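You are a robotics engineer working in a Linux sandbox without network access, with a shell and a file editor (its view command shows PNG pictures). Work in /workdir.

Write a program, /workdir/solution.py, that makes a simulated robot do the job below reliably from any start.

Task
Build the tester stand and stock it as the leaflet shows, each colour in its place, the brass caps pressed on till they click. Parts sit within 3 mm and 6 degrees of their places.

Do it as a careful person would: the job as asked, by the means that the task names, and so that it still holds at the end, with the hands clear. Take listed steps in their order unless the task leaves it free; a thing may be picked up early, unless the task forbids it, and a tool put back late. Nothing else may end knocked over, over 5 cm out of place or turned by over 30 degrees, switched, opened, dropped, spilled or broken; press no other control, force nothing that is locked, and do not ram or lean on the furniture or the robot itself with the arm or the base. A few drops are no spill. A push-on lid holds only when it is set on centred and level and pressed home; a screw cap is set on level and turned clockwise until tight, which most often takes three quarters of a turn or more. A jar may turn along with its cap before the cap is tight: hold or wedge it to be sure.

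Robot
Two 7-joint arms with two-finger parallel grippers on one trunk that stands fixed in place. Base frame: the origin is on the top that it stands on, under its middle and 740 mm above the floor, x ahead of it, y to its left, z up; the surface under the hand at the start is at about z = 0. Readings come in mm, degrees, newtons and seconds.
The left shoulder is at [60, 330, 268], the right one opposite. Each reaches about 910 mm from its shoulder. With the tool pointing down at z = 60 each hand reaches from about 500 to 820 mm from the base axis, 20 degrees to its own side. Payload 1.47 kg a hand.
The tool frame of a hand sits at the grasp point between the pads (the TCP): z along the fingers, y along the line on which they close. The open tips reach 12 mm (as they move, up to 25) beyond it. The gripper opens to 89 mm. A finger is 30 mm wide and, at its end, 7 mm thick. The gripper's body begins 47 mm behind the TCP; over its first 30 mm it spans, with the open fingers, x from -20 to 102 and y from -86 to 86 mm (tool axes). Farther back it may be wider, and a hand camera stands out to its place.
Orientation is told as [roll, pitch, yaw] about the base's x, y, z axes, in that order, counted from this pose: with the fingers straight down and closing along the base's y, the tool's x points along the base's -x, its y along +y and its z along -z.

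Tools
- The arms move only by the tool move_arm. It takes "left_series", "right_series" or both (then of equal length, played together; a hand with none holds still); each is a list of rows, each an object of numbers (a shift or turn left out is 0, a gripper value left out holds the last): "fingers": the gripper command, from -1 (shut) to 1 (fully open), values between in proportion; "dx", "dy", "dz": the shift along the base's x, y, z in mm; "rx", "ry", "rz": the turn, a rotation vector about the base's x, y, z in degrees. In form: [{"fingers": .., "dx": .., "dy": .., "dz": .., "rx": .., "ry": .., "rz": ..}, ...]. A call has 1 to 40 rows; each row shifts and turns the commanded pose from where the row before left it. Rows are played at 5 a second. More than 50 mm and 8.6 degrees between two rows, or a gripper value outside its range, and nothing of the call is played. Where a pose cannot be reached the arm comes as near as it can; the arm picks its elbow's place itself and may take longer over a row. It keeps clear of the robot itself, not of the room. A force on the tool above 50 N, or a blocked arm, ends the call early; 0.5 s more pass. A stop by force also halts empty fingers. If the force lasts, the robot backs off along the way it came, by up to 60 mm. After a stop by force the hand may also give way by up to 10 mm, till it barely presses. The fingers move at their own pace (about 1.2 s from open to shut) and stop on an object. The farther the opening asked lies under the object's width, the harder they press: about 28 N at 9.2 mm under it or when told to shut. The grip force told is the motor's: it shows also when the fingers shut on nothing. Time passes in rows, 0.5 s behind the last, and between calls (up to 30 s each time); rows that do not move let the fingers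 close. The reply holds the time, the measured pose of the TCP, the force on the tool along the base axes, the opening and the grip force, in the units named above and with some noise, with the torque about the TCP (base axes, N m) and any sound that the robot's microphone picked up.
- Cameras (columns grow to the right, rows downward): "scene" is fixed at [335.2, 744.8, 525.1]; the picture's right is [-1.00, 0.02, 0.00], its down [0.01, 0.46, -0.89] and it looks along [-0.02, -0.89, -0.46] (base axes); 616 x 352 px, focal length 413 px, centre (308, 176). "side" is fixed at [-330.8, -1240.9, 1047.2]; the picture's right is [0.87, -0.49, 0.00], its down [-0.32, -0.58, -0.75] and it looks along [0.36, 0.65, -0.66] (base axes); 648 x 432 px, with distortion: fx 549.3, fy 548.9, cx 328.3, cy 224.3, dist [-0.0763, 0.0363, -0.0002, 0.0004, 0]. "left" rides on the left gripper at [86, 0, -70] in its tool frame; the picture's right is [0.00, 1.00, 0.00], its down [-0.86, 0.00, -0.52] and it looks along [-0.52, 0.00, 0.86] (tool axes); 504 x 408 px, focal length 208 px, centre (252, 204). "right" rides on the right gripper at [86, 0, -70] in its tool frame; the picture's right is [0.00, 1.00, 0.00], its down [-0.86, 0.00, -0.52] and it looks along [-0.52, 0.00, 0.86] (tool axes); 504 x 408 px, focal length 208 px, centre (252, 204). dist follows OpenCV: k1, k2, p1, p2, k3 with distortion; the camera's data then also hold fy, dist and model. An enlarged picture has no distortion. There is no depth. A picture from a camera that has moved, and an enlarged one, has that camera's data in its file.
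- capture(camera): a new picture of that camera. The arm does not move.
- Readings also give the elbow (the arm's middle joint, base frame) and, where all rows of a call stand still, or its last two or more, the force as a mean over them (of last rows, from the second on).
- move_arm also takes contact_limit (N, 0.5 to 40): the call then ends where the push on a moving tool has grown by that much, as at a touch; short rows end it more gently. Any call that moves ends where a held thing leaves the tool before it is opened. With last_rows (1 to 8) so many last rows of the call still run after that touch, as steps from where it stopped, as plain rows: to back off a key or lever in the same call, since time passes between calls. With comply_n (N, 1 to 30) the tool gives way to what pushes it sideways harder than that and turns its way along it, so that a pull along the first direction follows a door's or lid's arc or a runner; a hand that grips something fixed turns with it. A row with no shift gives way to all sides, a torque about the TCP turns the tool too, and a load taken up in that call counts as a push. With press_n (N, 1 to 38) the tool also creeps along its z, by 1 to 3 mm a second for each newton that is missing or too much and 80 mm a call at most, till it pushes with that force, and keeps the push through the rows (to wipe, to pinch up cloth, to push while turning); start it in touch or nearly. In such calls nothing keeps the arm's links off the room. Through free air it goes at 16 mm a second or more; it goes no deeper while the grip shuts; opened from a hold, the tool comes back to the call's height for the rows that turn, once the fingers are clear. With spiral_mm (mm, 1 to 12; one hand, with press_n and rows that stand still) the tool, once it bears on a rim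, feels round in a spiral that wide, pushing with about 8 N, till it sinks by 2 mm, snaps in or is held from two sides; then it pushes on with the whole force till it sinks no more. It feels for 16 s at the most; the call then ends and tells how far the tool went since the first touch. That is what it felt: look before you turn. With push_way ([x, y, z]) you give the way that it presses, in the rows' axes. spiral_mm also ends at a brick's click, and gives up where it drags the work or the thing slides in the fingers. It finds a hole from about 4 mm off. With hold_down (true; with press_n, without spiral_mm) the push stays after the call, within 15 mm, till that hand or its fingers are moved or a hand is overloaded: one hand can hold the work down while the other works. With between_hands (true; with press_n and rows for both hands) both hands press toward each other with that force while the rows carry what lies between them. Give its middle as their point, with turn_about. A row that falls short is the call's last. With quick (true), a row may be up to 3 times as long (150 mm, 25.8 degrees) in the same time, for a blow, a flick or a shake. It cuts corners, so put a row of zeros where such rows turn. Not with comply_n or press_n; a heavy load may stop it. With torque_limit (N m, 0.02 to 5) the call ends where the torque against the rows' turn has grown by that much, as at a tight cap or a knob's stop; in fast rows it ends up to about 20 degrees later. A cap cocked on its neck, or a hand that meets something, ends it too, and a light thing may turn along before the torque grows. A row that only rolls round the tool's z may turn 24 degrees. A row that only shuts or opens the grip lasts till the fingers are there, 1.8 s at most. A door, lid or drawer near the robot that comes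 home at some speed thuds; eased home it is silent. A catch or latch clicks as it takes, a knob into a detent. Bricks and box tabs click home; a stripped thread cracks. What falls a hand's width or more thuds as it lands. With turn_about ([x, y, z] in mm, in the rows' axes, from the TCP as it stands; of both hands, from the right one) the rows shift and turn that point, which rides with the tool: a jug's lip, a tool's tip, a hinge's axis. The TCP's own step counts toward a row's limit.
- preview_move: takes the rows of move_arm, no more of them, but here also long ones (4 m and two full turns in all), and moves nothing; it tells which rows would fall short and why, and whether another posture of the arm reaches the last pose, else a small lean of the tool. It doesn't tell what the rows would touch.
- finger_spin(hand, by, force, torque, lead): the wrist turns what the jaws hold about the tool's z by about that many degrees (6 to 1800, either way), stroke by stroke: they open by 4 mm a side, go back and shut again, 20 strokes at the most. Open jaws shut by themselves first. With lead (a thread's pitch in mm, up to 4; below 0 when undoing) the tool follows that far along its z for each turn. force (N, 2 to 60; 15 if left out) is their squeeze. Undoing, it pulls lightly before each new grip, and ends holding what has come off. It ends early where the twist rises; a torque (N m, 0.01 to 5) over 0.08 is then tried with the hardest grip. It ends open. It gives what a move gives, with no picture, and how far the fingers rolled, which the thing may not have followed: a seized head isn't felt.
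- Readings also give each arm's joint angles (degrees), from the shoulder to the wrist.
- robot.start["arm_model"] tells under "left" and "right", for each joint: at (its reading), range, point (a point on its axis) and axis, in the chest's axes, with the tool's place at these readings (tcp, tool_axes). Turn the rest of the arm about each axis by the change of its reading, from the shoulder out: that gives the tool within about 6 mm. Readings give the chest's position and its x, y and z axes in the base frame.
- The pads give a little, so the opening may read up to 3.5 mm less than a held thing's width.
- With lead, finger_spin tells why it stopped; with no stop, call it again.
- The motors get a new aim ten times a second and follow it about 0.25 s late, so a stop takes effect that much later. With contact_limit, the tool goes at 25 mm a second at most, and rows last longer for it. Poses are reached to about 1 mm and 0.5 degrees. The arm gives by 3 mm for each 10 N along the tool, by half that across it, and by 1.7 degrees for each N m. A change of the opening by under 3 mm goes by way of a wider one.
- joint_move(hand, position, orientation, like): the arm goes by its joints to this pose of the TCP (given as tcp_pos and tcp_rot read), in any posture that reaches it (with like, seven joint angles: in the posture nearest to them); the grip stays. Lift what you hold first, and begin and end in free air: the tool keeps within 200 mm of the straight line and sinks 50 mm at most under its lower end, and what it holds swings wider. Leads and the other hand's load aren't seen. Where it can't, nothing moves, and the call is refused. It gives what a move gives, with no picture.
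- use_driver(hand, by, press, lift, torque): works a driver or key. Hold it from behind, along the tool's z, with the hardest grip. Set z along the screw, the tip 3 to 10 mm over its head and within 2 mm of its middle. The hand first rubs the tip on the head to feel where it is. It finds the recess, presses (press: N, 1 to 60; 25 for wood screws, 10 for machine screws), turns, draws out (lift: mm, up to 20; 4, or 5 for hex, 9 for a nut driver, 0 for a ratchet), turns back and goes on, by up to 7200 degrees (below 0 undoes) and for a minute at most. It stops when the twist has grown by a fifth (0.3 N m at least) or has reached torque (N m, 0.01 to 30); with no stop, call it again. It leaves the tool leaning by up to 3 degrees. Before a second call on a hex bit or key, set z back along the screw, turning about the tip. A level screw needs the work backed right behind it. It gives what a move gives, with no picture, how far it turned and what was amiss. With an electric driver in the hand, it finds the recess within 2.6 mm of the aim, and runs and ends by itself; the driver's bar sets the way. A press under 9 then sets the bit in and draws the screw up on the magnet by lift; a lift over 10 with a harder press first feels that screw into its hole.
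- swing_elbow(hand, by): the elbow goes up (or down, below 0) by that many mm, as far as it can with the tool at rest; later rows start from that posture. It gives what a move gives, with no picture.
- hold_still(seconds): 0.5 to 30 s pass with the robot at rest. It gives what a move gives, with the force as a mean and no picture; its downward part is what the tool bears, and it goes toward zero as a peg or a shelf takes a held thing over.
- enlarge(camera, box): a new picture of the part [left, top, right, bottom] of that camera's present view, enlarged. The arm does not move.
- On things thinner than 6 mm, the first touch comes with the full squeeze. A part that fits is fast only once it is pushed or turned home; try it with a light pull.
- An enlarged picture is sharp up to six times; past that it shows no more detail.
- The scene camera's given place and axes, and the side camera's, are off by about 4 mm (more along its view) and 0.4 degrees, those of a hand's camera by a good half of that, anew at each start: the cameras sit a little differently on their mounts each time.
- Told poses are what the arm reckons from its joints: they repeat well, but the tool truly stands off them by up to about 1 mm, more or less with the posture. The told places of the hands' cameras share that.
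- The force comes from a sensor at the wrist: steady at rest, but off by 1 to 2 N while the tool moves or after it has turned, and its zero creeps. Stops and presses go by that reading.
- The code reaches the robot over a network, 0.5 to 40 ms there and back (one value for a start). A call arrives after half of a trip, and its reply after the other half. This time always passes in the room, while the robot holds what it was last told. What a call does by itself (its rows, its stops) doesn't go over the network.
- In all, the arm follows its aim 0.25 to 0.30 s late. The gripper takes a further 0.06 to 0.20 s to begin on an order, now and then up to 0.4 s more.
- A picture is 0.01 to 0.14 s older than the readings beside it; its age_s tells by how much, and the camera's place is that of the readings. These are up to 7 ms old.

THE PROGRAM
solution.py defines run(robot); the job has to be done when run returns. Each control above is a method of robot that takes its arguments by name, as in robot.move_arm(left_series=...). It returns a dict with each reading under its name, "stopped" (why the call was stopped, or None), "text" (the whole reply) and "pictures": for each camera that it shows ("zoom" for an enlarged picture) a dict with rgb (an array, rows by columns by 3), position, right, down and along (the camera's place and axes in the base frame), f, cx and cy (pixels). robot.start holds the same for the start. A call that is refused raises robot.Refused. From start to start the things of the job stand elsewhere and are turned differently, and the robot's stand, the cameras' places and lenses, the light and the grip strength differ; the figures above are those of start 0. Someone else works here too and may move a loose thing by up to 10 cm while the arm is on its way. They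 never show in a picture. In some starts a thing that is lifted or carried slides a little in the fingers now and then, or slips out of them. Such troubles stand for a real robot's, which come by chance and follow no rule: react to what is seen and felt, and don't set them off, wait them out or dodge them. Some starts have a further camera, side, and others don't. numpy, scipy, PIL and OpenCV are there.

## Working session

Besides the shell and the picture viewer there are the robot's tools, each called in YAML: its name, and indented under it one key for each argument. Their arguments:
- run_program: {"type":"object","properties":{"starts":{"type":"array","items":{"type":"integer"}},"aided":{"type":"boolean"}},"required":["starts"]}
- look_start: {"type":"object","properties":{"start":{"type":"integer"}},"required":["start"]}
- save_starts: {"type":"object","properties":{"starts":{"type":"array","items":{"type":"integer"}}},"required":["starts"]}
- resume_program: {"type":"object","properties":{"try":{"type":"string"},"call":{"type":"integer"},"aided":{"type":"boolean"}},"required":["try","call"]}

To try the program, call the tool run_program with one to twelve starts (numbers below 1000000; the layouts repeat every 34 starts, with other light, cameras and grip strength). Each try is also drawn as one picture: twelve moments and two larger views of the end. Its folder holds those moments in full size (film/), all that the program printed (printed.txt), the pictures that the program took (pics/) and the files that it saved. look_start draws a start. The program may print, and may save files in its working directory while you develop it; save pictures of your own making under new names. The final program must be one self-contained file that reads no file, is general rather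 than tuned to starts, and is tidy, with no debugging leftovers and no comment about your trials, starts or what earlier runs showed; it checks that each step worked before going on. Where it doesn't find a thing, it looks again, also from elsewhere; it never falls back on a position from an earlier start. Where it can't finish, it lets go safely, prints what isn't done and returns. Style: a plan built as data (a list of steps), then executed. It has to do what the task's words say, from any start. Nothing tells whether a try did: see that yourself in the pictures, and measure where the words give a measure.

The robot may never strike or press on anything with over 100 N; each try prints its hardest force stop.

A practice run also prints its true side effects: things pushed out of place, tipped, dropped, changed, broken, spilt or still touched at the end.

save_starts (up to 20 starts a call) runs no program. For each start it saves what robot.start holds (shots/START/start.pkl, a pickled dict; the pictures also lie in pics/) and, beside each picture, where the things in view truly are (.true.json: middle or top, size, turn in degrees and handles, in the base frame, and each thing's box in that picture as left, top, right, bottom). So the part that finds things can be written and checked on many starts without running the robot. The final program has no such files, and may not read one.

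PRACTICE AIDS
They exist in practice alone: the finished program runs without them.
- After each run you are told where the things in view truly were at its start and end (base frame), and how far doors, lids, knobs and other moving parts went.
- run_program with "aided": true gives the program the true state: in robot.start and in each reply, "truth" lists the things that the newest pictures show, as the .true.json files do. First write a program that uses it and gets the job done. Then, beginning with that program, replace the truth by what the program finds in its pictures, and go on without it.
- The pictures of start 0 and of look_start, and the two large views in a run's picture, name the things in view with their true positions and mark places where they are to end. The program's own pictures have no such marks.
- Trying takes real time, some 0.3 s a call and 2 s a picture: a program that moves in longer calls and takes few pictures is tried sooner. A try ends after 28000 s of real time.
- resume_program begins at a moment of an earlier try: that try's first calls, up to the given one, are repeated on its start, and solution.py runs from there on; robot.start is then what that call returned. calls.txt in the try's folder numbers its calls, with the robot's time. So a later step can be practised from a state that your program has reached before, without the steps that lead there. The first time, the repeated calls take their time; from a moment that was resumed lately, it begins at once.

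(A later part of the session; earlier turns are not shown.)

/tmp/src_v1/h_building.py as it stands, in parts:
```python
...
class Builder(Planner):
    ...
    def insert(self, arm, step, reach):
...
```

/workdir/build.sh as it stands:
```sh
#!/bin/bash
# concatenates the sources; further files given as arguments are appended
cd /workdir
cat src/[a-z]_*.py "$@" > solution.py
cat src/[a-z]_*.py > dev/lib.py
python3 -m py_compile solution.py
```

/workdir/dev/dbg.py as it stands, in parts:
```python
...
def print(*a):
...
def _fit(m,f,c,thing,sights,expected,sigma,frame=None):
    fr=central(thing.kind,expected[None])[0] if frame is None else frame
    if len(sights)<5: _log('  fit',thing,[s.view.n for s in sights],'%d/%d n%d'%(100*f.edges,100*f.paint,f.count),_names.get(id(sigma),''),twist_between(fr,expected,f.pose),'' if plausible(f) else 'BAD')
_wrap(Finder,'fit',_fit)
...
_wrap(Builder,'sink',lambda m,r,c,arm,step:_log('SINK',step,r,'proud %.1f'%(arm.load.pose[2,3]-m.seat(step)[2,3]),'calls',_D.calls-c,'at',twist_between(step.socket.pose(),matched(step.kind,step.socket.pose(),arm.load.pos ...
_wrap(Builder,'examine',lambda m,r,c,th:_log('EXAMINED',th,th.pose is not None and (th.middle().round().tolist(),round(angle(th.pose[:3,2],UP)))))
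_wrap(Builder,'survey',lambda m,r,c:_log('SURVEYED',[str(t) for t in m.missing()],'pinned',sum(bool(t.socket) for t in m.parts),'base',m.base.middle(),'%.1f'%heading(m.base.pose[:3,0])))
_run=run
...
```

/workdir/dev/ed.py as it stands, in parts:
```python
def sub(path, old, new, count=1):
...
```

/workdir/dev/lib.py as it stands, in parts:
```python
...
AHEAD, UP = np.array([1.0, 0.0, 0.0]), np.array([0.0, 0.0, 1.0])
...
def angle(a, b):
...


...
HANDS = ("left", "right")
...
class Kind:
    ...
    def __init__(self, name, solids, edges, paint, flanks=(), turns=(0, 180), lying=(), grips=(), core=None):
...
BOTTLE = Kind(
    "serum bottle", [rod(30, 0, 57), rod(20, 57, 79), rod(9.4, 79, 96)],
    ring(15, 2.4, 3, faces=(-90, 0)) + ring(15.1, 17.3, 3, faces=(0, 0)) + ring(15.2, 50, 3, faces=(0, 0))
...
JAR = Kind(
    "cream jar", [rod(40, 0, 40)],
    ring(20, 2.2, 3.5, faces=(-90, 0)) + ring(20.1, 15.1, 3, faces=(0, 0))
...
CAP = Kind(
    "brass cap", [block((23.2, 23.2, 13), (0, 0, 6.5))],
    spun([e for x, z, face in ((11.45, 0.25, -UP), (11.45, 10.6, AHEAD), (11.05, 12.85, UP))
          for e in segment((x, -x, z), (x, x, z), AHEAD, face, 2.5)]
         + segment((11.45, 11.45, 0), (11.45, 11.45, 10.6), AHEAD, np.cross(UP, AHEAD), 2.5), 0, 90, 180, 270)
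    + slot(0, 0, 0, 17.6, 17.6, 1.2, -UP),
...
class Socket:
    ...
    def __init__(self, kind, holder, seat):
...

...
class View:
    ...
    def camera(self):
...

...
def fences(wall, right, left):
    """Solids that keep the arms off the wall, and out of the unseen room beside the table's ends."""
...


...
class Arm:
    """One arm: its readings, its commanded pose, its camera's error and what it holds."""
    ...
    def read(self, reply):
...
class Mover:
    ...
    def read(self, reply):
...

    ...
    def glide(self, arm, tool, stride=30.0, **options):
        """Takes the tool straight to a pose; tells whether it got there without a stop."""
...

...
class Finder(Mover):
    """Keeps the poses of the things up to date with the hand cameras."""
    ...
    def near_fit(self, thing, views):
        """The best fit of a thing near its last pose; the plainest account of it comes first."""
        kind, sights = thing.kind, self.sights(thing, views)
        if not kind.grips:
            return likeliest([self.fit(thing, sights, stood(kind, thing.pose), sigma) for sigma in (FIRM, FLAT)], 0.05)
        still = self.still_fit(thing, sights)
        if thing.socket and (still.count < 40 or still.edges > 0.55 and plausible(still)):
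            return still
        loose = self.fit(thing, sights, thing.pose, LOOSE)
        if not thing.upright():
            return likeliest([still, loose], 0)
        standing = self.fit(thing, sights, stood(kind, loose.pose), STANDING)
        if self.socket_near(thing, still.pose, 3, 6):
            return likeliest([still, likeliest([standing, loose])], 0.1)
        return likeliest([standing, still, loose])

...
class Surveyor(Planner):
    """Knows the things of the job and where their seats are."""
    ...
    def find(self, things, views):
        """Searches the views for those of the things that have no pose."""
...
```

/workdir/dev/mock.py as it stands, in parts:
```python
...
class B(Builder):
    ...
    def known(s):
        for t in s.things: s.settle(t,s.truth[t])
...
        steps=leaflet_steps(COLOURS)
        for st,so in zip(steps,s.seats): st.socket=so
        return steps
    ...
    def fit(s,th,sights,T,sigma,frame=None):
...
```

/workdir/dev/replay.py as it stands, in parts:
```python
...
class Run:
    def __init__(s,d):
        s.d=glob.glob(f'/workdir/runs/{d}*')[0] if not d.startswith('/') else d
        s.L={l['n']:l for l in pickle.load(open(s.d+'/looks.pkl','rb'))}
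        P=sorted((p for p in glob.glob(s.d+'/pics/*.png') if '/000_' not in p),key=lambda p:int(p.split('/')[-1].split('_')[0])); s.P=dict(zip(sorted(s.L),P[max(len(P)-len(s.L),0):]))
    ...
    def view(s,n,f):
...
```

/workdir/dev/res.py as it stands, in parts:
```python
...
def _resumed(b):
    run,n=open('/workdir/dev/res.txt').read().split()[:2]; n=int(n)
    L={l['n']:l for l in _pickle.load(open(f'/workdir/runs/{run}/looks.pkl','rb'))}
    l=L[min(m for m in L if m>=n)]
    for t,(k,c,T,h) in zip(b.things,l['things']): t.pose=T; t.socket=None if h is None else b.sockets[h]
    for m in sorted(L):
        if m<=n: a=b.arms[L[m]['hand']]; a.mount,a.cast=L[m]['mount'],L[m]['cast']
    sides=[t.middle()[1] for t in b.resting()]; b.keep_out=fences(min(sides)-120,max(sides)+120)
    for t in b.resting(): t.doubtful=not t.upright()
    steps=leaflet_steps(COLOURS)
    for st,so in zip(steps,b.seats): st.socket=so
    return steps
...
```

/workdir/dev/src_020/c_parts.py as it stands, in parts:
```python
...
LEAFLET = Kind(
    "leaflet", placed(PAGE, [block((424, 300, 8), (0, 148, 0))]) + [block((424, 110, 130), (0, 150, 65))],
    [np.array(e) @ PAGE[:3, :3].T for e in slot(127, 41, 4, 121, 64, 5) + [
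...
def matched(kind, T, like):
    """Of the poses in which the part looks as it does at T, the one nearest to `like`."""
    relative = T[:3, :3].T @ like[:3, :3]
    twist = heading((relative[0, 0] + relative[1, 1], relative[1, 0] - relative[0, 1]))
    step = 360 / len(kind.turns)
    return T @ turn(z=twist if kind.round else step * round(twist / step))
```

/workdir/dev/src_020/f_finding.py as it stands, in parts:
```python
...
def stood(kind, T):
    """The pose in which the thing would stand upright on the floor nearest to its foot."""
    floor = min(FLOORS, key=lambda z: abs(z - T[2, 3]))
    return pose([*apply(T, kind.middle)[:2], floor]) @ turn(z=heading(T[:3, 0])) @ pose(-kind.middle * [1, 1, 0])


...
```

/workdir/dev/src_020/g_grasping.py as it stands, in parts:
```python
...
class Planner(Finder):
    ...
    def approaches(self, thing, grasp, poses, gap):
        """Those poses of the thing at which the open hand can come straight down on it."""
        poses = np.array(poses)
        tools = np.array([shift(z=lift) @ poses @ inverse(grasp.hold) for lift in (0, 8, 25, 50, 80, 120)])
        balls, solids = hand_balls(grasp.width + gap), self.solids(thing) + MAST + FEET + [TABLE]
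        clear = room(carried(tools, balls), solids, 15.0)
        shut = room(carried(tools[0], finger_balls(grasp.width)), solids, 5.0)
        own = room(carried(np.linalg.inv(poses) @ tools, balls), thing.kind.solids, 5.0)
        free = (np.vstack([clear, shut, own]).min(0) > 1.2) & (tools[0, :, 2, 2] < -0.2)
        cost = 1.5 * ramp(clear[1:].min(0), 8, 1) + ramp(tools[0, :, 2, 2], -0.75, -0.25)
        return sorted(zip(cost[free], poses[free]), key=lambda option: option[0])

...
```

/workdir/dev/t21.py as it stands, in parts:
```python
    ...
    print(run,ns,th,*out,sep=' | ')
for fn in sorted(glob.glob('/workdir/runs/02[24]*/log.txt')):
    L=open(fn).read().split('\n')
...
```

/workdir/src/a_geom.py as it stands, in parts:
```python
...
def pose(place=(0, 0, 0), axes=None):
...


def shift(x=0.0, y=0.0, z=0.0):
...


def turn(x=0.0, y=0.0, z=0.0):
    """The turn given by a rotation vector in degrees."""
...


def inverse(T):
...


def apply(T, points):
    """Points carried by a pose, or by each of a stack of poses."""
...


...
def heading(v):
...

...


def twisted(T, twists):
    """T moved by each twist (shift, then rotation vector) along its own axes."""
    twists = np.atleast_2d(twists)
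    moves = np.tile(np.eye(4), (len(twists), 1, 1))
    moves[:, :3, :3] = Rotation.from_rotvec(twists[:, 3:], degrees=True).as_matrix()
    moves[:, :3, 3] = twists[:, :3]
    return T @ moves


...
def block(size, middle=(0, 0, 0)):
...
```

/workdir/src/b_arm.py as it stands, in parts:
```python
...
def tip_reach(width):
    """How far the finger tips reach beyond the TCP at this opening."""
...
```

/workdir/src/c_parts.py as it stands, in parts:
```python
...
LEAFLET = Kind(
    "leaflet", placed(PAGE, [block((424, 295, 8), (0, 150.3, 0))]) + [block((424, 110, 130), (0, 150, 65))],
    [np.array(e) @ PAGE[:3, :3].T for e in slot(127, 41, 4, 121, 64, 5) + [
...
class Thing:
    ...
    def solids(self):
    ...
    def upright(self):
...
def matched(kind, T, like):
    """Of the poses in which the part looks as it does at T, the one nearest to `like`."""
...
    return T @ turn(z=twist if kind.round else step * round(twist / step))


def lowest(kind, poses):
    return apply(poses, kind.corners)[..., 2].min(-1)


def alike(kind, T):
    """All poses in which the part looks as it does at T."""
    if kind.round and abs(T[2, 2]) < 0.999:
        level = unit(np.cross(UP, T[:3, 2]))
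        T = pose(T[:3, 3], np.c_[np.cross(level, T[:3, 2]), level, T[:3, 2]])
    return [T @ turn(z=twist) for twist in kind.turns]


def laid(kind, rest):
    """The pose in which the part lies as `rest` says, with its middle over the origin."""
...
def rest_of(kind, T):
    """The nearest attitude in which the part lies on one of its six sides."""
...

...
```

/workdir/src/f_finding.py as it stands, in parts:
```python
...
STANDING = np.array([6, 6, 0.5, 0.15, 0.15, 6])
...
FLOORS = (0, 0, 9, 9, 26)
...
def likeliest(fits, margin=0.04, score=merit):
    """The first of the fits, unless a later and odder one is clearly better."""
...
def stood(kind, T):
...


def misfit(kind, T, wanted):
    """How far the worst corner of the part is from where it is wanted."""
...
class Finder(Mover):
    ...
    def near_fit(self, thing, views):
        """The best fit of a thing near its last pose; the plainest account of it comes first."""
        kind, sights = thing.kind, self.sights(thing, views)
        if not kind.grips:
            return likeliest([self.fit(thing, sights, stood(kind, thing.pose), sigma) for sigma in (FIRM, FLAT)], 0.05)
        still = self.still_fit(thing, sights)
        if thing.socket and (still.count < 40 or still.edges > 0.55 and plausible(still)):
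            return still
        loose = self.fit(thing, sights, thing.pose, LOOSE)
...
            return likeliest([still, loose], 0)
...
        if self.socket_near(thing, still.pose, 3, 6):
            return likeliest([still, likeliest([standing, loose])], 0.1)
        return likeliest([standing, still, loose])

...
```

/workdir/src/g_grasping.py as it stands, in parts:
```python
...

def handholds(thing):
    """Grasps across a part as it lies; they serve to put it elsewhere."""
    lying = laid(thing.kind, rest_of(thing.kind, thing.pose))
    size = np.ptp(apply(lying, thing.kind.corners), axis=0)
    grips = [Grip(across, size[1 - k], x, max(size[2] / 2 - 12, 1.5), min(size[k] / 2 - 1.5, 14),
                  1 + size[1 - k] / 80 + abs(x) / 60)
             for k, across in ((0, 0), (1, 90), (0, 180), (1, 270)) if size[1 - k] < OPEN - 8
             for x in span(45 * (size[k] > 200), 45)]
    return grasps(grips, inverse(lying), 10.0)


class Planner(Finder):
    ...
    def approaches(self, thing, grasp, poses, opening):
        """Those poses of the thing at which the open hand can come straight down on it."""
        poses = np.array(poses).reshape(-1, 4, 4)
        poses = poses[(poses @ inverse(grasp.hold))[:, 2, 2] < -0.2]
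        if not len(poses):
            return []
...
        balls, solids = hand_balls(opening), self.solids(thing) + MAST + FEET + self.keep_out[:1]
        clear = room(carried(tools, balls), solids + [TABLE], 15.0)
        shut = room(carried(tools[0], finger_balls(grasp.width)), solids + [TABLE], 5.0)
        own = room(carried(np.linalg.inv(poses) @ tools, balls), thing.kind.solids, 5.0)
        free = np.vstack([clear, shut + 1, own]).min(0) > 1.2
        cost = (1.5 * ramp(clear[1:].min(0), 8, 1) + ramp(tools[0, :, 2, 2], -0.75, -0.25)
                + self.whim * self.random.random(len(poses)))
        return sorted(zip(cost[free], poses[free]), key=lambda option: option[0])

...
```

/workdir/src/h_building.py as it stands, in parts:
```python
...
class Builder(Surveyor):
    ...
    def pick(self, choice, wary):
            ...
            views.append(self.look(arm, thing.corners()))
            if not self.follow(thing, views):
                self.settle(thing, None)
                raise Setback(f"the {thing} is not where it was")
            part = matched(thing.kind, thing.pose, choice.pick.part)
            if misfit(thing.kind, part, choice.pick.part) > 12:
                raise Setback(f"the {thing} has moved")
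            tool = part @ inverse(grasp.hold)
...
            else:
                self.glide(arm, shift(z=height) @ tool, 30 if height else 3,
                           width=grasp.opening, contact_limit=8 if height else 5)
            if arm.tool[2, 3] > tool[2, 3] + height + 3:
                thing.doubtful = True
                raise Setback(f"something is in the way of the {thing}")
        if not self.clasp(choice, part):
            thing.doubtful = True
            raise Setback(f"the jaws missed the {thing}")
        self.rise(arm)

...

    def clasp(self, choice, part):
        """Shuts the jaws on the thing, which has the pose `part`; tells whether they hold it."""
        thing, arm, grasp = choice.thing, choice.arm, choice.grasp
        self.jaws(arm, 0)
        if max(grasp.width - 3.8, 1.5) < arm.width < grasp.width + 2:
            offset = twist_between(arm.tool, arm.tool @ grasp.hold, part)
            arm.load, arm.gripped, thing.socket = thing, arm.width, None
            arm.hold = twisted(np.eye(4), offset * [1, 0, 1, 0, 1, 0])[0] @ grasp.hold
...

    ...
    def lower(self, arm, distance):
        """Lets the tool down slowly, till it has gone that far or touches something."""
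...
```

run_program:
  starts: [0,5]
  aided: true

```text
start 0: the program ran to its end; ended at 607 s after 375 calls; force stops 0; side effects: none; picture: runs/029_start0/film.png
truly, at the start (base frame, mm): tester stand base middle [292.0, -267.0, 13.0], turned -7.0 degrees; shelf cheek middle [235.0, -494.0, 49.0], turned -91.0 degrees; forked post middle [455.0, -499.0, 120.0], turned -91.0 degrees; shelf cheek middle [320.0, -496.0, 49.0], turned -91.0 degrees; forked post middle [456.0, -444.0, 120.0], turned -91.0 degrees; bottle shelf middle [274.0, -683.0, 16.0], turned 28.0 degrees; header sign middle [339.0, -551.0, 35.0], turned -1.0 degrees; purple serum tester middle [267.0, 249.0, 48.0], turned 44.0 degrees; purple cream tester middle [311.0, -96.0, 20.0], turned 43.0 degrees; purple name plate middle [331.0, -438.0, 26.0], turned -91.0 degrees; pink serum tester middle [337.0, 105.0, 57.0], turned -32.0 degrees; pink cream tester middle [261.0, -15.0, 29.0], turned -43.0 degrees; pink name plate middle [221.0, -435.0, 26.0], turned -91.0 degrees; green serum tester middle [442.0, -114.0, 48.0], turned 42.0 degrees; green cream tester middle [405.0, 253.0, 20.0], turned 35.0 degrees; green name plate middle [386.0, -439.0, 26.0], turned -91.0 degrees
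truly, at the end (base frame, mm): tester stand base middle [292.0, -267.0, 13.0], turned -7.0 degrees; shelf cheek middle [235.0, -494.0, 49.0], turned -91.0 degrees; forked post middle [455.0, -499.0, 120.0], turned -91.0 degrees; shelf cheek middle [320.0, -496.0, 49.0], turned -91.0 degrees; forked post middle [456.0, -444.0, 120.0], turned -91.0 degrees; bottle shelf middle [274.0, -683.0, 16.0], turned 28.0 degrees; header sign middle [704.0, -335.0, 2.0], turned 92.0 degrees; purple serum tester middle [267.0, 249.0, 48.0], turned 44.0 degrees; purple cream tester middle [311.0, -96.0, 20.0], turned 43.0 degrees; purple name plate middle [374.0, 19.0, 11.0], turned 129.0 degrees; pink serum tester middle [333.0, 110.0, 57.0], turned -32.0 degrees; pink cream tester middle [257.0, -10.0, 29.0], turned -42.0 degrees; pink name plate middle [221.0, -435.0, 26.0], turned -91.0 degrees; green serum tester middle [442.0, -114.0, 48.0], turned 42.0 degrees; green cream tester middle [405.0, 253.0, 20.0], turned 35.0 degrees; green name plate middle [386.0, -439.0, 26.0], turned -91.0 degrees
111 TRIAL purple name plate w34 tip -0.5 under 90 touch False tilt 0 | z 11.7 z0 0.0 f0 0.0 tipz 0.0 | w 34.0 sq 28 F 2.5 | 34.0 34.0 34.0 [34.0]
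127 TRIAL purple name plate w34 tip 1.5 under 4 touch False tilt 0 | z 13.6 z0 0.0 f0 0.0 tipz 1.5 | w 29.7 sq 0 F 2.6 | 29.7 0.0 0.0 [11.0]
144 TRIAL purple name plate w34 tip 1.0 under 90 touch True tilt 0 | z 13.7 z0 -3.6 f0 0.8 tipz -0.5 | w 34.0 sq 28 F 0.1 | 34.0 34.0 34.0 [35.0]
161 TRIAL purple name plate w34 tip 2.0 under 90 touch True tilt 0 | z 10.4 z0 -1.0 f0 0.5 tipz 2.9 | w 34.0 sq 28 F 0.5 | 34.0 34.0 34.0 [35.0]
180 TRIAL purple name plate w34 tip 0.5 under 90 touch False tilt 22 | z 10.3 z0 0.0 f0 0.0 tipz 0.9 | w 34.0 sq 28 F 2.3 | 34.0 34.0 34.0 [34.0]
184 no hold purple name plate 0
196 TRIAL purple name plate w42 tip 1.5 under 90 touch False tilt 0 | z 11.1 z0 0.0 f0 0.0 tipz 2.1 | w 42.1 sq 26 F -0.1 | 42.1 42.1 42.1 [35.0]
215 TRIAL purple name plate w42 tip 0.5 under 90 touch False tilt 0 | z 10.6 z0 0.0 f0 0.0 tipz 1.3 | w 42.1 sq 27 F 2.4 | 42.1 42.1 42.1 [34.0]
234 TRIAL purple name plate w42 tip -0.5 under 90 touch False tilt 0 | z 11.4 z0 0.0 f0 0.0 tipz -0.7 | w 42.1 sq 27 F 2.8 | 42.1 42.1 42.1 [33.0]
250 TRIAL purple name plate w42 tip 1.5 under 4 touch False tilt 0 | z 11.4 z0 0.0 f0 0.0 tipz 1.5 | w 42.1 sq 10 F -0.1 | 42.1 42.1 42.1 [35.0]
267 TRIAL purple name plate w42 tip 1.0 under 90 touch True tilt 0 | z 11.0 z0 -1.7 f0 0.5 tipz 1.2 | w 42.1 sq 27 F -0.1 | 42.1 42.1 42.1 [35.0]
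284 TRIAL purple name plate w42 tip 2.0 under 90 touch True tilt 0 | z 11.0 z0 -1.8 f0 0.6 tipz 2.3 | w 42.1 sq 27 F 0.3 | 42.1 42.1 42.1 [35.0]
303 TRIAL purple name plate w42 tip 0.5 under 90 touch False tilt 22 | z 11.0 z0 0.0 f0 0.0 tipz 0.6 | w 42.1 sq 28 F 0.5 | 42.1 42.1 42.1 [35.0]
314 TRIAL purple name plate w42 tip 0.5 under 90 touch False tilt 45 | z 12.7 z0 0.0 f0 0.0 tipz 2.1 | w 0.0 sq 22 F 3.7 | 0.0 0.0 0.0 None
340 header sign [ 585.4 -348.6    1.1] 89.87181376636771
347 TRIAL header sign w52 tip 1.5 under 90 touch False tilt 0 | z 4.4 z0 0.0 f0 0.0 tipz 1.0 | w 0.0 sq 22 F 0.4 | 0.0 0.0 0.0 None
358 TRIAL header sign w52 tip 0.5 under 90 touch False tilt 0 | z 4.5 z0 0.0 f0 0.0 tipz 0.3 | w 0.0 sq 22 F 5.5 | 0.0 0.0 0.0 None
369 TRIAL header sign w52 tip -0.5 under 90 touch False tilt 0 | z 4.4 z0 0.0 f0 0.0 tipz -0.7 | w 1.6 sq 2 F 2.3 | 0.0 0.0 0.0 None
373 no hold header sign 0
373 no hold header sign 0
373 no hold header sign 0
373 no hold header sign 0
373 no hold header sign 0

start 5: the program ran to its end; ended at 306 s after 151 calls; force stops 0; side effects: none; picture: runs/029_start5/film.png
truly, at the start (base frame, mm): tester stand base middle [262.0, -122.0, 13.0], turned -90.0 degrees; shelf cheek middle [240.0, -395.0, 49.0], turned -90.0 degrees; forked post middle [460.0, -395.0, 120.0], turned -90.0 degrees; shelf cheek middle [325.0, -395.0, 49.0], turned -90.0 degrees; forked post middle [460.0, -340.0, 120.0], turned -90.0 degrees; bottle shelf middle [377.0, -566.0, 17.0], turned -24.0 degrees; header sign middle [345.0, -450.0, 35.0], turned 0.0 degrees; purple serum tester middle [328.0, 198.0, 57.0], turned 125.0 degrees; purple cream tester middle [225.0, 415.0, 20.0], turned -7.0 degrees; purple name plate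 middle [335.0, -337.0, 26.0], turned -90.0 degrees; pink serum tester middle [353.0, 357.0, 48.0], turned 72.0 degrees; pink cream tester middle [367.0, 95.0, 29.0], turned -115.0 degrees; pink name plate middle [225.0, -337.0, 26.0], turned -90.0 degrees; green serum tester middle [561.0, -168.0, 48.0], turned 38.0 degrees; green cream tester middle [140.0, 75.0, 20.0], turned -162.0 degrees; green name plate middle [390.0, -337.0, 26.0], turned -90.0 degrees
truly, at the end (base frame, mm): tester stand base middle [262.0, -122.0, 13.0], turned -90.0 degrees; shelf cheek middle [240.0, -396.0, 49.0], turned -90.0 degrees; forked post middle [460.0, -397.0, 120.0], turned -92.0 degrees; shelf cheek middle [325.0, -397.0, 49.0], turned -90.0 degrees; forked post middle [460.0, -342.0, 120.0], turned -90.0 degrees; bottle shelf middle [376.0, -568.0, 17.0], turned -24.0 degrees; header sign middle [540.0, -232.0, 2.0], turned -4.0 degrees; purple serum tester middle [328.0, 198.0, 57.0], turned 125.0 degrees; purple cream tester middle [225.0, 415.0, 20.0], turned -7.0 degrees; purple name plate middle [590.0, -334.0, 2.0], turned 87.0 degrees; pink serum tester middle [353.0, 357.0, 48.0], turned 72.0 degrees; pink cream tester middle [367.0, 95.0, 29.0], turned -115.0 degrees; pink name plate middle [226.0, -338.0, 26.0], turned -90.0 degrees; green serum tester middle [561.0, -168.0, 48.0], turned 38.0 degrees; green cream tester middle [140.0, 75.0, 20.0], turned -162.0 degrees; green name plate middle [390.0, -339.0, 26.0], turned -90.0 degrees
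69 purple name plate [ 591.6 -324.7    0.2] 83.88711644486722
69 no hold purple name plate 0
69 no hold purple name plate 0
69 no hold purple name plate 0
69 no hold purple name plate 0
69 no hold purple name plate 0
69 no hold purple name plate 0
69 no hold purple name plate 0
69 no hold purple name plate 0
69 no hold purple name plate 90
69 no hold purple name plate 90
69 no hold purple name plate 90
69 no hold purple name plate 90
69 no hold purple name plate 90
69 no hold purple name plate 90
69 no hold purple name plate 90
69 no hold purple name plate 90
91 header sign [ 536.9 -234.3    1.3] 90.52460301842132
99 TRIAL header sign w52 tip 1.5 under 90 touch False tilt 0 | z 4.5 z0 0.0 f0 0.0 tipz 0.9 | w 0.0 sq 15 F 4.5 | 0.0 0.0 0.0 None
111 TRIAL header sign w52 tip 0.5 under 90 touch False tilt 0 | z 3.8 z0 0.0 f0 0.0 tipz 0.2 | w 0.0 sq 15 F 6.5 | 0.0 0.0 0.0 None
128 TRIAL header sign w52 tip -0.5 under 90 touch False tilt 0 | z 4.3 z0 0.0 f0 0.0 tipz -0.8 | w 52.1 sq 21 F 0.2 | 52.1 52.1 52.1 [25.0]
146 TRIAL header sign w52 tip 1.5 under 4 touch False tilt 0 | z 3.5 z0 0.0 f0 0.0 tipz 1.3 | w 48.5 sq 0 F 2.3 | 48.1 0.0 0.0 [2.0]
150 no hold header sign 0
150 no hold header sign 0
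150 no hold header sign 0
150 no hold header sign 0
```

```bash
cd /workdir; python3 - <<'E'
import sys; sys.path.insert(0,'dev')
from ed import sub
g=open('src/g_grasping.py').read()
a=g.index("def alike(kind, T):"); z=g.index("def handholds(thing):")
moved=g[a:z]; open('src/g_grasping.py','w').write(g[:a]+g[z:])
sub('src/d_vision.py','''def lowest(kind, poses):
    return apply(poses, kind.corners)[..., 2].min(-1)


''','')
c=open('src/c_parts.py').read().rstrip('\n')+'\n\n\n'
c+='''def lowest(kind, poses):
    return apply(poses, kind.corners)[..., 2].min(-1)


'''+moved+'''def flat(kind, T):
    """Whether the part is a thin one that lies on its face."""
    return kind.solids[0].half[1] < 3 and abs(T[2, 1]) > 0.7


'''
open('src/c_parts.py','w').write(c)
sub('src/c_parts.py','''    relative = T[:3, :3].T @ like[:3, :3]
    twist = heading((relative[0, 0] + relative[1, 1], relative[1, 0] - relative[0, 1]))
    step = 360''','''    twist, step = yaw_of(inverse(T) @ like), 360''')
sub('src/a_geom.py','''def twisted(T, twists):''','''def yaw_of(T):
    """The turn about z that comes nearest to this pose's."""
    return heading((T[0, 0] + T[1, 1], T[1, 0] - T[0, 1]))


def twisted(T, twists):''')
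sub('src/c_parts.py',"block((424, 300, 8), (0, 148, 0))","block((424, 295, 8), (0, 150.3, 0))")
sub('src/f_finding.py','''    """The pose in which the thing would stand upright on the floor nearest to its foot."""
    floor = min(FLOORS, key=lambda z: abs(z - T[2, 3])) if kind.grips else 0
    return pose([*apply(T, kind.middle)[:2], floor]) @ turn(z=heading(T[:3, 0])) @ pose(-kind.middle * [1, 1, 0])
''','''    """The pose in which the thing would rest squarely on the floor nearest to it."""
    lying, middle = laid(kind, rest_of(kind, T)), apply(T, kind.middle)
    floor = min(FLOORS, key=lambda z: abs(z + apply(lying, kind.middle)[2] - middle[2])) if kind.grips else 0
    return pose([*middle[:2], floor]) @ turn(z=yaw_of(alike(kind, T)[0] @ inverse(lying))) @ lying
''')
sub('src/f_finding.py','''        if not thing.upright():
            return likeliest([still, loose], 0)
        standing = self.fit(thing, sights, stood(kind, loose.pose), STANDING)
''','''        square = stood(kind, loose.pose)
        if not thing.upright() and misfit(kind, loose.pose, square) > 7:
            return likeliest([still, loose], 0)
        standing = self.fit(thing, sights, square, STANDING)
        if flat(kind, square):
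            return likeliest([standing, likeliest([still, loose], 0)], 0.2)
''')
sub('src/g_grasping.py','''        tools = np.array([shift(z=lift) @ poses @ inverse(grasp.hold) for lift in (0, 8, 25, 50, 80, 120)])
''','''        lifts = (2 * flat(thing.kind, poses[0]), 8, 25, 50, 80, 120)
        tools = np.array([shift(z=lift) @ poses @ inverse(grasp.hold) for lift in lifts])
''')
sub('src/h_building.py','''            self.glide(arm, shift(z=height) @ tool, 30 if height else 3,
                       width=grasp.opening, contact_limit=8 if height else 5)
            if arm.tool[2, 3] > tool[2, 3] + height + 3:
''','''            if not height and flat(thing.kind, part):
                self.grope(arm, tool, grasp)
            else:
                self.glide(arm, shift(z=height) @ tool, 30 if height else 3,
                           width=grasp.opening, contact_limit=8 if height else 5)
            if arm.tool[2, 3] > tool[2, 3] + height + 3:
''')
sub('src/h_building.py','''    def clasp(self, choice, part):''','''    def grope(self, arm, tool, grasp):
        """Feels for the floor beside a flat part, and lifts the tips so that they just clear it as they shut."""
        if self.glide(arm, shift(z=7) @ tool, 4, contact_limit=5):
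            self.lower(arm, 14)
            self.glide(arm, shift(z=0.4 + tip_reach(grasp.width) - tip_reach(grasp.opening)) @ arm.tool)

    def clasp(self, choice, part):''')
sub('dev/mock.py',"fences(min(sides)-120,max(sides)+120)","fences(s.things[1].pose[0,3]+238,min(sides)-120,max(sides)+120)")
E
grep -n "flat" src/h_building.py src/a_geom.py | cut -c1-150; tail -50 src/c_parts.py; cat dev/mock.py dev/t16.py
```

```text
src/h_building.py:89:        flat, views, colours = [self.base, self.rack, self.board], [], None
src/h_building.py:97:                self.calibrate(flat, views)
src/h_building.py:108:                (thing for thing in flat if thing.pose is not None),
src/h_building.py:110:        self.calibrate(flat, views)
src/h_building.py:174:            if not height and flat(thing.kind, part):
src/h_building.py:188:        """Feels for the floor beside a flat part, and lifts the tips so that they just clear it as they shut."""
src/a_geom.py:127:    flat = balls.reshape(-1, 4)
src/a_geom.py:128:    best = np.full(len(flat), far)
src/a_geom.py:129:    reach = flat[:, 3] + far
src/a_geom.py:132:        near = np.flatnonzero(np.abs(flat[:, 2] - solid.pose[2, 3]) < extent[2] + reach)
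src/a_geom.py:134:            near = near[np.abs(flat[near, k] - solid.pose[k, 3]) < extent[k] + reach[near]]
src/a_geom.py:136:            found = solid_distance(solid, flat[near, :3]) - flat[near, 3]
        return placed(self.pose, self.kind.solids)

    def middle(self):
        return apply(self.pose, self.kind.middle)

    def corners(self):
        return apply(self.pose, self.kind.corners)

    def upright(self):
        return angle(self.pose[:3, 2], UP) < 10

    def lose(self):
        self.lost_at, self.doubtful = self.middle(), True
        self.pose = self.socket = None


def matched(kind, T, like):
    """Of the poses in which the part looks as it does at T, the one nearest to `like`."""
    twist, step = yaw_of(inverse(T) @ like), 360 / len(kind.turns)
    return T @ turn(z=twist if kind.round else step * round(twist / step))


def lowest(kind, poses):
    return apply(poses, kind.corners)[..., 2].min(-1)


def alike(kind, T):
    """All poses in which the part looks as it does at T."""
    if kind.round and abs(T[2, 2]) < 0.999:
        level = unit(np.cross(UP, T[:3, 2]))
        T = pose(T[:3, 3], np.c_[np.cross(level, T[:3, 2]), level, T[:3, 2]])
    return [T @ turn(z=twist) for twist in kind.turns]


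def laid(kind, rest):
    """The pose in which the part lies as `rest` says, with its middle over the origin."""
    return pose([*-apply(rest, kind.middle)[:2], -lowest(kind, rest)]) @ rest


def rest_of(kind, T):
    """The nearest attitude in which the part lies on one of its six sides."""
    sides = [turn(*way) for way in ((0, 0, 0), (180, 0, 0), (90, 0, 0), (-90, 0, 0), (0, 90, 0), (0, -90, 0))]
    return max(sides, key=lambda rest: rest[2, :3] @ alike(kind, T)[0][2, :3])


def flat(kind, T):
    """Whether the part is a thin one that lies on its face."""
    return kind.solids[0].half[1] < 3 and abs(T[2, 1]) > 0.7


"""Truth-based stand-in for the robot and the vision: tests planning and flow."""
import sys,pickle,time,glob; sys.path[:0]=['/workdir/dev','/workdir']
import lib
from lib import *
np.set_printoptions(suppress=True,precision=1,linewidth=200)
K={k.name:k for k in (LEAFLET,BASE,RACK,BOARD,CHEEK,POST,SIGN,PLATE,SHELF,BOTTLE,JAR,CAP)}
class Mock:
    class Refused(Exception): pass
    def __init__(s,n):
        s.start=pickle.load(open(f'/workdir/shots/{n}/start.pkl','rb')); s.st=dict(s.start); s.st['stopped']=None; s.st['text']=''; s.n=0; s.b=None; s.expect=0; s.drop=None
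    def set(s,h,q,text=''):
        T=link_poses(h,q)[-1]
        s.st[h+'_tcp_pos']=T[:3,3].tolist(); s.st[h+'_tcp_rot']=Rotation.from_matrix((T@DOWN)[:3,:3]).as_euler('xyz',degrees=True).tolist(); s.st[h+'_joint angles']=list(q); s.n+=1
        if s.b and s.b.arms[h].load:
            a=s.b.arms[h]; s.b.truth[a.load]=T@a.hold
            if s.drop and s.drop(a): s.st[h+'_width']=0
        return dict(s.st,text=text)
    def joint_move(s,hand,position,orientation,like): return s.set(hand,np.array(like))
    def capture(s,camera): s.n+=1; return dict(pictures={camera:s.start['pictures'][camera]})
    def enlarge(s,camera,box): s.n+=1; return dict(pictures={'zoom':s.start['pictures'][camera]})
    def move_arm(s,left_series=None,right_series=None,**o):
        h='left' if left_series else 'right'; q=np.array(s.st[h+'_joint angles']); T=link_poses(h,q)[-1]
        rows=left_series or right_series; assert len(rows)<=40
        for r in rows:
            d=np.array([r.get(k,0) for k in('dx','dy','dz','rx','ry','rz')]); assert np.linalg.norm(d[:3])<=50 and np.linalg.norm(d[3:])<=8.6
            T=pose(T[:3,3]+d[:3],(turn(*d[3:])@T)[:3,:3])
            if 'fingers' in r: s.st[h+'_width']=max((r['fingers']+1)/2*OPEN,s.expect if r['fingers']==-1 else 0)
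        if np.abs([[r.get(k,0) for k in('dx','dy','dz','rx','ry','rz')] for r in rows]).max()>0:
            Q=postures(h,T,0.5)
            if len(Q): q=Q[np.argmin(((Q-q)**2).sum(1))]
            else: print('UNREACHABLE')
        return s.set(h,q,'heard: snap' if 'press_n' in o else '')
def world(n): return [(K[k],c,T) for k,c,T,*_ in pickle.load(open(f'/workdir/dev/world{n}.pkl','rb'))]
class B(Builder):
    verbose=False
    def __init__(s,n):
        r=Mock(n); super().__init__(r); r.b=s; s.truth={}; s.moves=[]; W=world(n)
        for t in s.things:
            k=[i for i,w in enumerate(W) if w[0] is t.kind and w[1]==t.colour][0]; s.truth[t]=W.pop(k)[2]
    def known(s):
        for t in s.things: s.settle(t,s.truth[t])
        sides=[t.middle()[1] for t in s.resting()]; s.keep_out=fences(s.things[1].pose[0,3]+238,min(sides)-120,max(sides)+120)
        steps=leaflet_steps(COLOURS)
        for st,so in zip(steps,s.seats): st.socket=so
        return steps
    def look(s,arm,*a,**k): s.robot.n+=1; return View(arm.wide,arm,[])
    def sights(s,*a): return []
    def search(s,th,views): return None if s.truth[th] is None else Fit(th.kind,s.truth[th],.7,.9,100)
    def fit(s,th,sights,T,sigma,frame=None):
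        W=s.truth[th]
        if W is not None and misfit(th.kind,T,W)<3*sigma[:3].max()+1.5: return Fit(th.kind,matched(th.kind,W,T),.7,.9,100)
        return Fit(th.kind,T,.1,.1,100)
    def calibrate(s,*a): pass
    def read_leaflet(s,*a): return COLOURS
    def pick(s,ch,wary):
        s.robot.expect=ch.grasp.width; th=ch.thing
        s.moves.append('%s %s%.1f w%g t%d>%d'%(th,ch.arm.hand[0],ch.cost,ch.grasp.width,angle(th.pose[:3,2],UP),angle(ch.place.part[:3,2],UP)))
        if s.verbose: print(s.moves[-1])
        super().pick(ch,wary)
    def clasp(s,ch,part):
        s.robot.expect=ch.grasp.width; return super().clasp(ch,part)
    def hand_over(s,a,b):
        s.moves.append('HAND %.1f %.1f'%(a.place.cost,b.pick.cost)); super().hand_over(a,b)
    def scatter(s,th,at,rng,spread=45,rest=None):
        """a random resting pose on the table, the board, the rack or the base, near `at`"""
        sides=[np.eye(4),turn(180,0,0),turn(90,0,0),turn(0,90,0)]
        P={CHEEK:[.1,0,.8,.1],SHELF:[.7,.15,.15,0],BOTTLE:[.1,0,.9,0],JAR:[.35,.25,.4,0],PLATE:[0,0,1,0],POST:[0,0,1,0],SIGN:[0,0,1,0],CAP:[.4,.35,.25,0]}[th.kind]
        rest=sides[rng.choice(4,p=P) if rest is None else rest]
        for i in range(3000):
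            p=np.r_[at[:2]+rng.normal(size=2)*(spread+i/20),0]; fl=[]
            for o in s.things[:4]:
                if o.kind is not LEAFLET and (np.abs(apply(inverse(s.truth[o]),p))[:2]<o.kind.corners.max(0)[:2]).all(): p[2]=o.kind.solids[0].half[2]*2
            T=pose(p)@turn(z=rng.uniform(0,360))@laid(th.kind,rest)
            sol=[x for o in s.things if o is not th and s.truth[o] is not None for x in placed(s.truth[o],o.kind.solids)]+MAST+FEET+[rod(100,0,300)._replace(pose=shift(*SHOULDER[h][:2],150)) for h in HANDS]
            if room(carried(shift(z=.6)@T,th.kind.balls),sol)>0.3: return T
if __name__=='__main__':
    for a in sys.argv[1:]:
        n,seed=map(int,a.split(':')); b=B(n); rng=np.random.default_rng(seed); t=time.process_time(); out=[]
        def drop(arm):
            if seed and rng.random()<0.012:
                b.truth[arm.load]=b.scatter(arm.load,arm.tool[:3,3],rng); return True
        b.robot.drop=drop; lib.Builder=lambda r:b; lib.print=lambda *x: out.append(' '.join(map(str,x)))
        lib.run(b.robot); print(a,b.robot.n,'calls %.0fs'%(time.process_time()-t),len(b.moves),'moves',out,flush=True)
"""planning after random drops"""
from top import *
import collections
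N=int(sys.argv[1]); seed=int(sys.argv[2]); ks=list(map(int,sys.argv[3:])); rng=np.random.default_rng(seed); res=collections.defaultdict(list); fails=[]
lib.print=lambda *a: None
for i in range(N):
    n=rng.choice([0,2,3,7,8,10,11,12,13,14]); k=ks[i%len(ks)]; b,steps=upto(n,k); st=steps[k]
    th=[t for t in b.suited(st) if t.socket not in b.seats][0]; s=rng.random()
    at=th.middle()*s+(1-s)*st.socket.pose()[:3,3]; T=b.scatter(th,at,rng); b.truth[th]=T; b.settle(th,T)
    for o in b.suited(st):
        if o is not th and o.socket not in b.seats: o.colour='spare'
    t=time.process_time(); err=[]
    for tr in range(5):
        try: b.carry_out(st)
        except Setback as e:
            err.append(str(e)); b.recover(False)
            if 'no way' in str(e): break
        if st not in b.undone(steps): break
    ok=st not in b.undone(steps); res[st.kind.name,round(angle(T[:3,2],UP)),round(abs(T[2,0]))].append(len(b.moves) if ok else 'X')
    if not ok or err: print(n,k,'ok' if ok else 'FAIL',apply(T,th.kind.middle).round(),T[:3,2].round(1),b.moves,err,'%.0fs'%(time.process_time()-t),flush=True)
    if not ok: fails.append((n,k,T))
for k in sorted(res): print(k,res[k])
pickle.dump(fails,open(f'/tmp/fails{seed}.pkl','wb'))
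```

```bash
cd /workdir; sed -i 's/\bflat(thing.kind/lies_flat(thing.kind/; s/if flat(kind/if lies_flat(kind/; s/^def flat(kind/def lies_flat(kind/' src/*.py; ./build.sh; cp dev/lib.py /tmp/lib_old.py
cat > dev/bench.py <<'E'
"""replays the searches of recorded runs against the truth"""
import sys,os,re,time,collections
from replay import *
NAMES={'cheek':'shelf cheek','shelf':'bottle shelf','serum bottle':'serum tester','cream jar':'cream tester'}
def groups(run):
    R=Run('/workdir/runs/'+run); ks=sorted(R.L); ev=collections.OrderedDict(); surveyed=0
    for l in open(R.d+'/log.txt'):
        m=re.match(r'\s*(\d+)\s+\d+\s+(fit|search|EXAMINED|SURVEYED|PICK) (.*)',l)
        if not m: continue
        n=int(m[1]); e=ev.setdefault(n,dict(s=[],x=None))
        if m[2]=='SURVEYED': surveyed=n
        if m[2]=='search': e['s'].append(re.match(r"(.*?) (\(|None)",m[3])[1])
        if m[2]=='EXAMINED': e['x']=re.match(r"(.*?) (\(|False)",m[3])[1]
    prev=0
    for n,e in ev.items():
        v=[k for k in ks if prev<k<=n]; prev=n
        if e['s'] and v and n>surveyed: yield R,v,list(dict.fromkeys(e['s'])),e['x']
def surveyor(R,n):
    b=Surveyor.__new__(Surveyor); old=Finder.__init__
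    def init(self,robot): self.arms={h:Arm(h) for h in HANDS}; self.keep_out=[]; self.random=np.random.default_rng(int(os.environ.get('SEED',0)))
    Finder.__init__=init; Surveyor.__init__(b,None); Finder.__init__=old
    for t,(k,c,T,h) in zip(b.things,R.L[n]['things']): t.pose=T; t.socket=None if h is None else b.sockets[h]
    return b
def truths(R,v,th):
    nm=((th.colour+' ') if th.colour else '')+NAMES.get(th.kind.name,th.kind.name)
    return [np.array(t['centre']) for n in v for t in R.L[n]['truth'] or () if t['name']==nm]
def case(R,v,name,x):
    b=surveyor(R,v[-1]); same=[t for t in b.things if str(t)==name]
    views=[R.view(n,b) for n in v]
    for a in b.arms.values(): a.load=None
    lost=[t for t in same if t.pose is None]
    if not lost:
        if x!=name: return None
        c=np.mean([(w.camera()[:3,3]) for w in views],0); lost=[min(same,key=lambda t:np.linalg.norm((t.middle()-c)[:2])+1000*bool(t.socket))]
    th=lost[0]; th.pose=th.socket=None
    tr=[c for c in truths(R,v,th) if all(o.pose is None or np.linalg.norm(o.middle()-c)>10 for o in same)]
    return b,th,views,tr
if __name__=='__main__':
    tot=collections.Counter()
    for run in sys.argv[1:]:
        seen=collections.Counter()
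        for R,v,names,x in groups(run):
            for name in names:
                c=case(R,v,name,x)
                if not c or not c[1].kind.grips: continue
                b,th,views,tr=c; key=(name,len(v)>1,tuple((tr[0]/30).round()) if tr else None); seen[key]+=1
                if seen[key]>3: continue
                t=time.process_time(); sc={}; old=b.search
                def search(th,v): sc[0]=old(th,v); return sc[0]
                b.search=search; b.find([th],views); f=sc[0]
                known=th.colour!='yellow' and th.kind is not CAP
                if th.pose is None: res='miss' if tr else 'none'
                elif not known: res='?'
                else: res='ok' if any(np.linalg.norm(th.middle()-c)<7 for c in tr) else 'off' if any(np.linalg.norm(th.middle()-c)<25 for c in tr) else 'PHANTOM'
                tot[res,len(v)>1]+=1
                print(run[-7:],v[-1],len(v),name,res,f and '%d/%d n%d'%(100*f.edges,100*f.paint,f.count),f and apply(f.pose,th.kind.middle).round(),f and round(angle(f.pose[:3,2],UP)),tr[0] if tr and res!='ok' else '','%.0fs'%(time.process_time()-t),flush=True)
    print('TOTAL',sorted(tot.items()))
E
cd dev; export OMP_NUM_THREADS=1 OPENBLAS_NUM_THREADS=1
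(timeout 560 python3 bench.py 025_start{5,14,17,19,0,2} > /tmp/b0a.txt 2>&1 & timeout 560 python3 bench.py 025_start{7,8,11,13,16,18} > /tmp/b0b.txt 2>&1; wait); cat /tmp/b0?.txt | grep -v " ok \| none " | cut -c1-130
```

```text
_start5 215 4 yellow serum bottle ? 43/69 n33 [ 296. -433.   21.] 84  7s
_start5 240 4 yellow serum bottle ? 51/32 n60 [ 292. -232.   47.] 88  7s
start14 59 1 cheek PHANTOM 60/67 n131 [ 264. -295.   48.] 39 [ 403. -340.   22.] 1s
start14 72 4 green name plate PHANTOM 80/48 n35 [ 299. -453.   28.] 4 [ 423. -338.   11.] 1s
start14 98 12 cheek PHANTOM 62/91 n360 [318.  -0.  16.] 91 [ 403. -340.   22.] 11s
start14 130 4 cheek PHANTOM 64/67 n35 [ 475. -355.   39.] 1 [ 403. -340.   22.] 1s
start14 140 4 cheek PHANTOM 66/81 n170 [ 212. -249.   14.] 90 [ 403. -340.   22.] 4s
start17 57 1 cheek PHANTOM 54/82 n78 [ 359. -383.   37.] 85 [ 472. -524.   38.] 1s
start17 86 4 cheek PHANTOM 63/89 n182 [ 373. -225.   14.] 90 [ 472. -524.   38.] 5s
start17 117 4 cheek PHANTOM 62/89 n197 [ 325. -228.   14.] 90 [ 472. -524.   38.] 5s
start17 127 4 cheek PHANTOM 46/83 n91 [ 260. -400.   48.] 1 [ 472. -524.   38.] 1s
start19 107 1 shelf PHANTOM 87/51 n112 [358. -30.  50.] 96 [ 506. -370.   33.] 1s
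start19 134 4 shelf PHANTOM 63/85 n455 [356. -14.  23.] 99 [ 506. -370.   33.] 8s
start19 146 4 shelf miss 76/51 n53 [ 452. -527.  144.] 90 [ 506. -370.   33.] 7s
start19 151 1 shelf PHANTOM 73/67 n88 [ 358. -368.   37.] 101 [ 506. -370.   33.] 3s
start19 179 4 shelf PHANTOM 64/94 n428 [217. -15.  11.] 13 [ 506. -370.   33.] 2s
start19 792 4 brass cap ? 71/81 n257 [201. 143.  12.] 90  1s
start19 819 11 brass cap ? 62/37 n502 [201. 143.  12.] 90  3s
_start0 339 1 green cream jar off 50/90 n107 [407. 254.  27.] 19 [405. 253.  20.] 1s
_start0 584 1 green name plate PHANTOM 83/80 n55 [ 472. -546.   42.] 39 [ 438. -413.   15.] 1s
_start0 610 11 green name plate PHANTOM 75/93 n126 [ 399. -551.   45.] 3 [ 438. -413.   15.] 4s
_start0 753 4 green name plate PHANTOM 78/51 n51 [ 483. -526.   44.] 2 [ 442. -418.   15.] 2s
_start0 820 1 green name plate miss 0/0 n0 [ 253. -475.   25.] 0 [ 441. -421.   15.] 0s
_start0 906 1 green name plate off 59/56 n62 [ 452. -406.   25.] 2 [ 441. -421.   15.] 0s
_start2 402 1 yellow cream jar ? 54/90 n85 [ 330. -154.   48.] 14  0s
_start2 410 4 yellow cream jar ? 65/97 n411 [ 326. -151.   39.] 20  5s
_start2 424 4 yellow cream jar ? 62/97 n450 [ 326. -151.   39.] 20  5s
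_start2 454 11 yellow cream jar ? 59/96 n827 [ 326. -150.   39.] 20  12s
TOTAL [(('?', False), 1), (('?', True), 7), (('PHANTOM', False), 5), (('PHANTOM', True), 11), (('miss', False), 1), (('miss', True
_start7 79 1 cheek PHANTOM 63/75 n56 [ 423. -487.   36.] 113 [ 169. -393.   31.] 2s
_start7 87 4 cheek PHANTOM 59/80 n135 [ 116. -185.   15.] 96 [ 169. -393.   31.] 2s
_start7 117 1 cheek miss 71/79 n24 [ 184. -197.   54.] 81 [ 169. -393.   31.] 1s
_start7 125 4 cheek PHANTOM 57/93 n218 [ 102. -175.   18.] 92 [ 169. -393.   31.] 5s
_start7 196 1 cheek miss 76/75 n30 [536.   4.  46.] 16 [ 169. -393.   31.] 1s
_start8 81 1 cheek PHANTOM 68/67 n43 [291.  56.  34.] 76 [282. -93.  43.] 1s
_start8 111 12 cheek PHANTOM 60/90 n501 [325.  69.  20.] 90 [282. -93.  43.] 5s
_start8 151 12 cheek PHANTOM 54/94 n397 [331. 146.  15.] 90 [282. -93.  43.] 5s
_start8 376 4 yellow cream jar ? 60/81 n512 [374. 672.  20.] 0  1s
_start8 515 1 yellow name plate ? 71/94 n56 [280. -37.  26.] 0  0s
_start8 543 12 yellow name plate ? 67/81 n492 [280. -37.  26.] 0  2s
_start8 602 1 forked post off 56/60 n70 [434. -58. 108.] 0 [434. -58. 120.] 1s
_start8 733 1 brass cap ? 60/69 n53 [153. 481.  13.] 41  1s
_start8 758 11 brass cap ? 62/48 n580 [153. 484.  12.] 90  3s
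start11 118 1 shelf PHANTOM 45/91 n145 [ 492. -336.   16.] 7 [ 427. -514.   50.] 0s
start11 147 12 shelf PHANTOM 52/80 n924 [ 491. -336.   12.] 12 [ 427. -514.   50.] 24s
start11 158 4 shelf off 50/91 n682 [ 422. -521.   44.] 98 [ 427. -514.   50.] 9s
start11 190 12 shelf PHANTOM 61/80 n570 [ 501. -338.   11.] 14 [ 427. -514.   50.] 21s
start13 451 1 yellow name plate ? 70/90 n53 [ 281. -338.   25.] 0  0s
start13 475 11 yellow name plate ? 73/84 n432 [ 281. -338.   26.] 1  2s
start13 630 1 brass cap ? 86/88 n35 [369.  46.   8.] 7  0s
start13 660 11 brass cap ? 63/94 n458 [368.  46.   7.] 3  2s
start18 234 4 green serum bottle PHANTOM 42/48 n27 [ 467. -411.   59.] 54 [ 312. -152.  123.] 5s
start18 479 1 yellow name plate ? 74/92 n53 [ 280. -337.   26.] 0  0s
start18 503 11 yellow name plate ? 76/83 n417 [ 280. -338.   26.] 0  2s
start18 649 4 brass cap ? 68/94 n251 [268. 301.  13.] 28  4s
start18 662 4 brass cap ? 64/85 n292 [323. 356.   8.] 2  1s
start18 690 12 brass cap ? 65/77 n562 [268. 301.  13.] 29  10s
start18 731 1 brass cap ? 69/90 n35 [386. 100.  16.] 12  0s
TOTAL [(('?', False), 6), (('?', True), 9), (('PHANTOM', False), 3), (('PHANTOM', True), 7), (('miss', False), 2), (('none', False
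```

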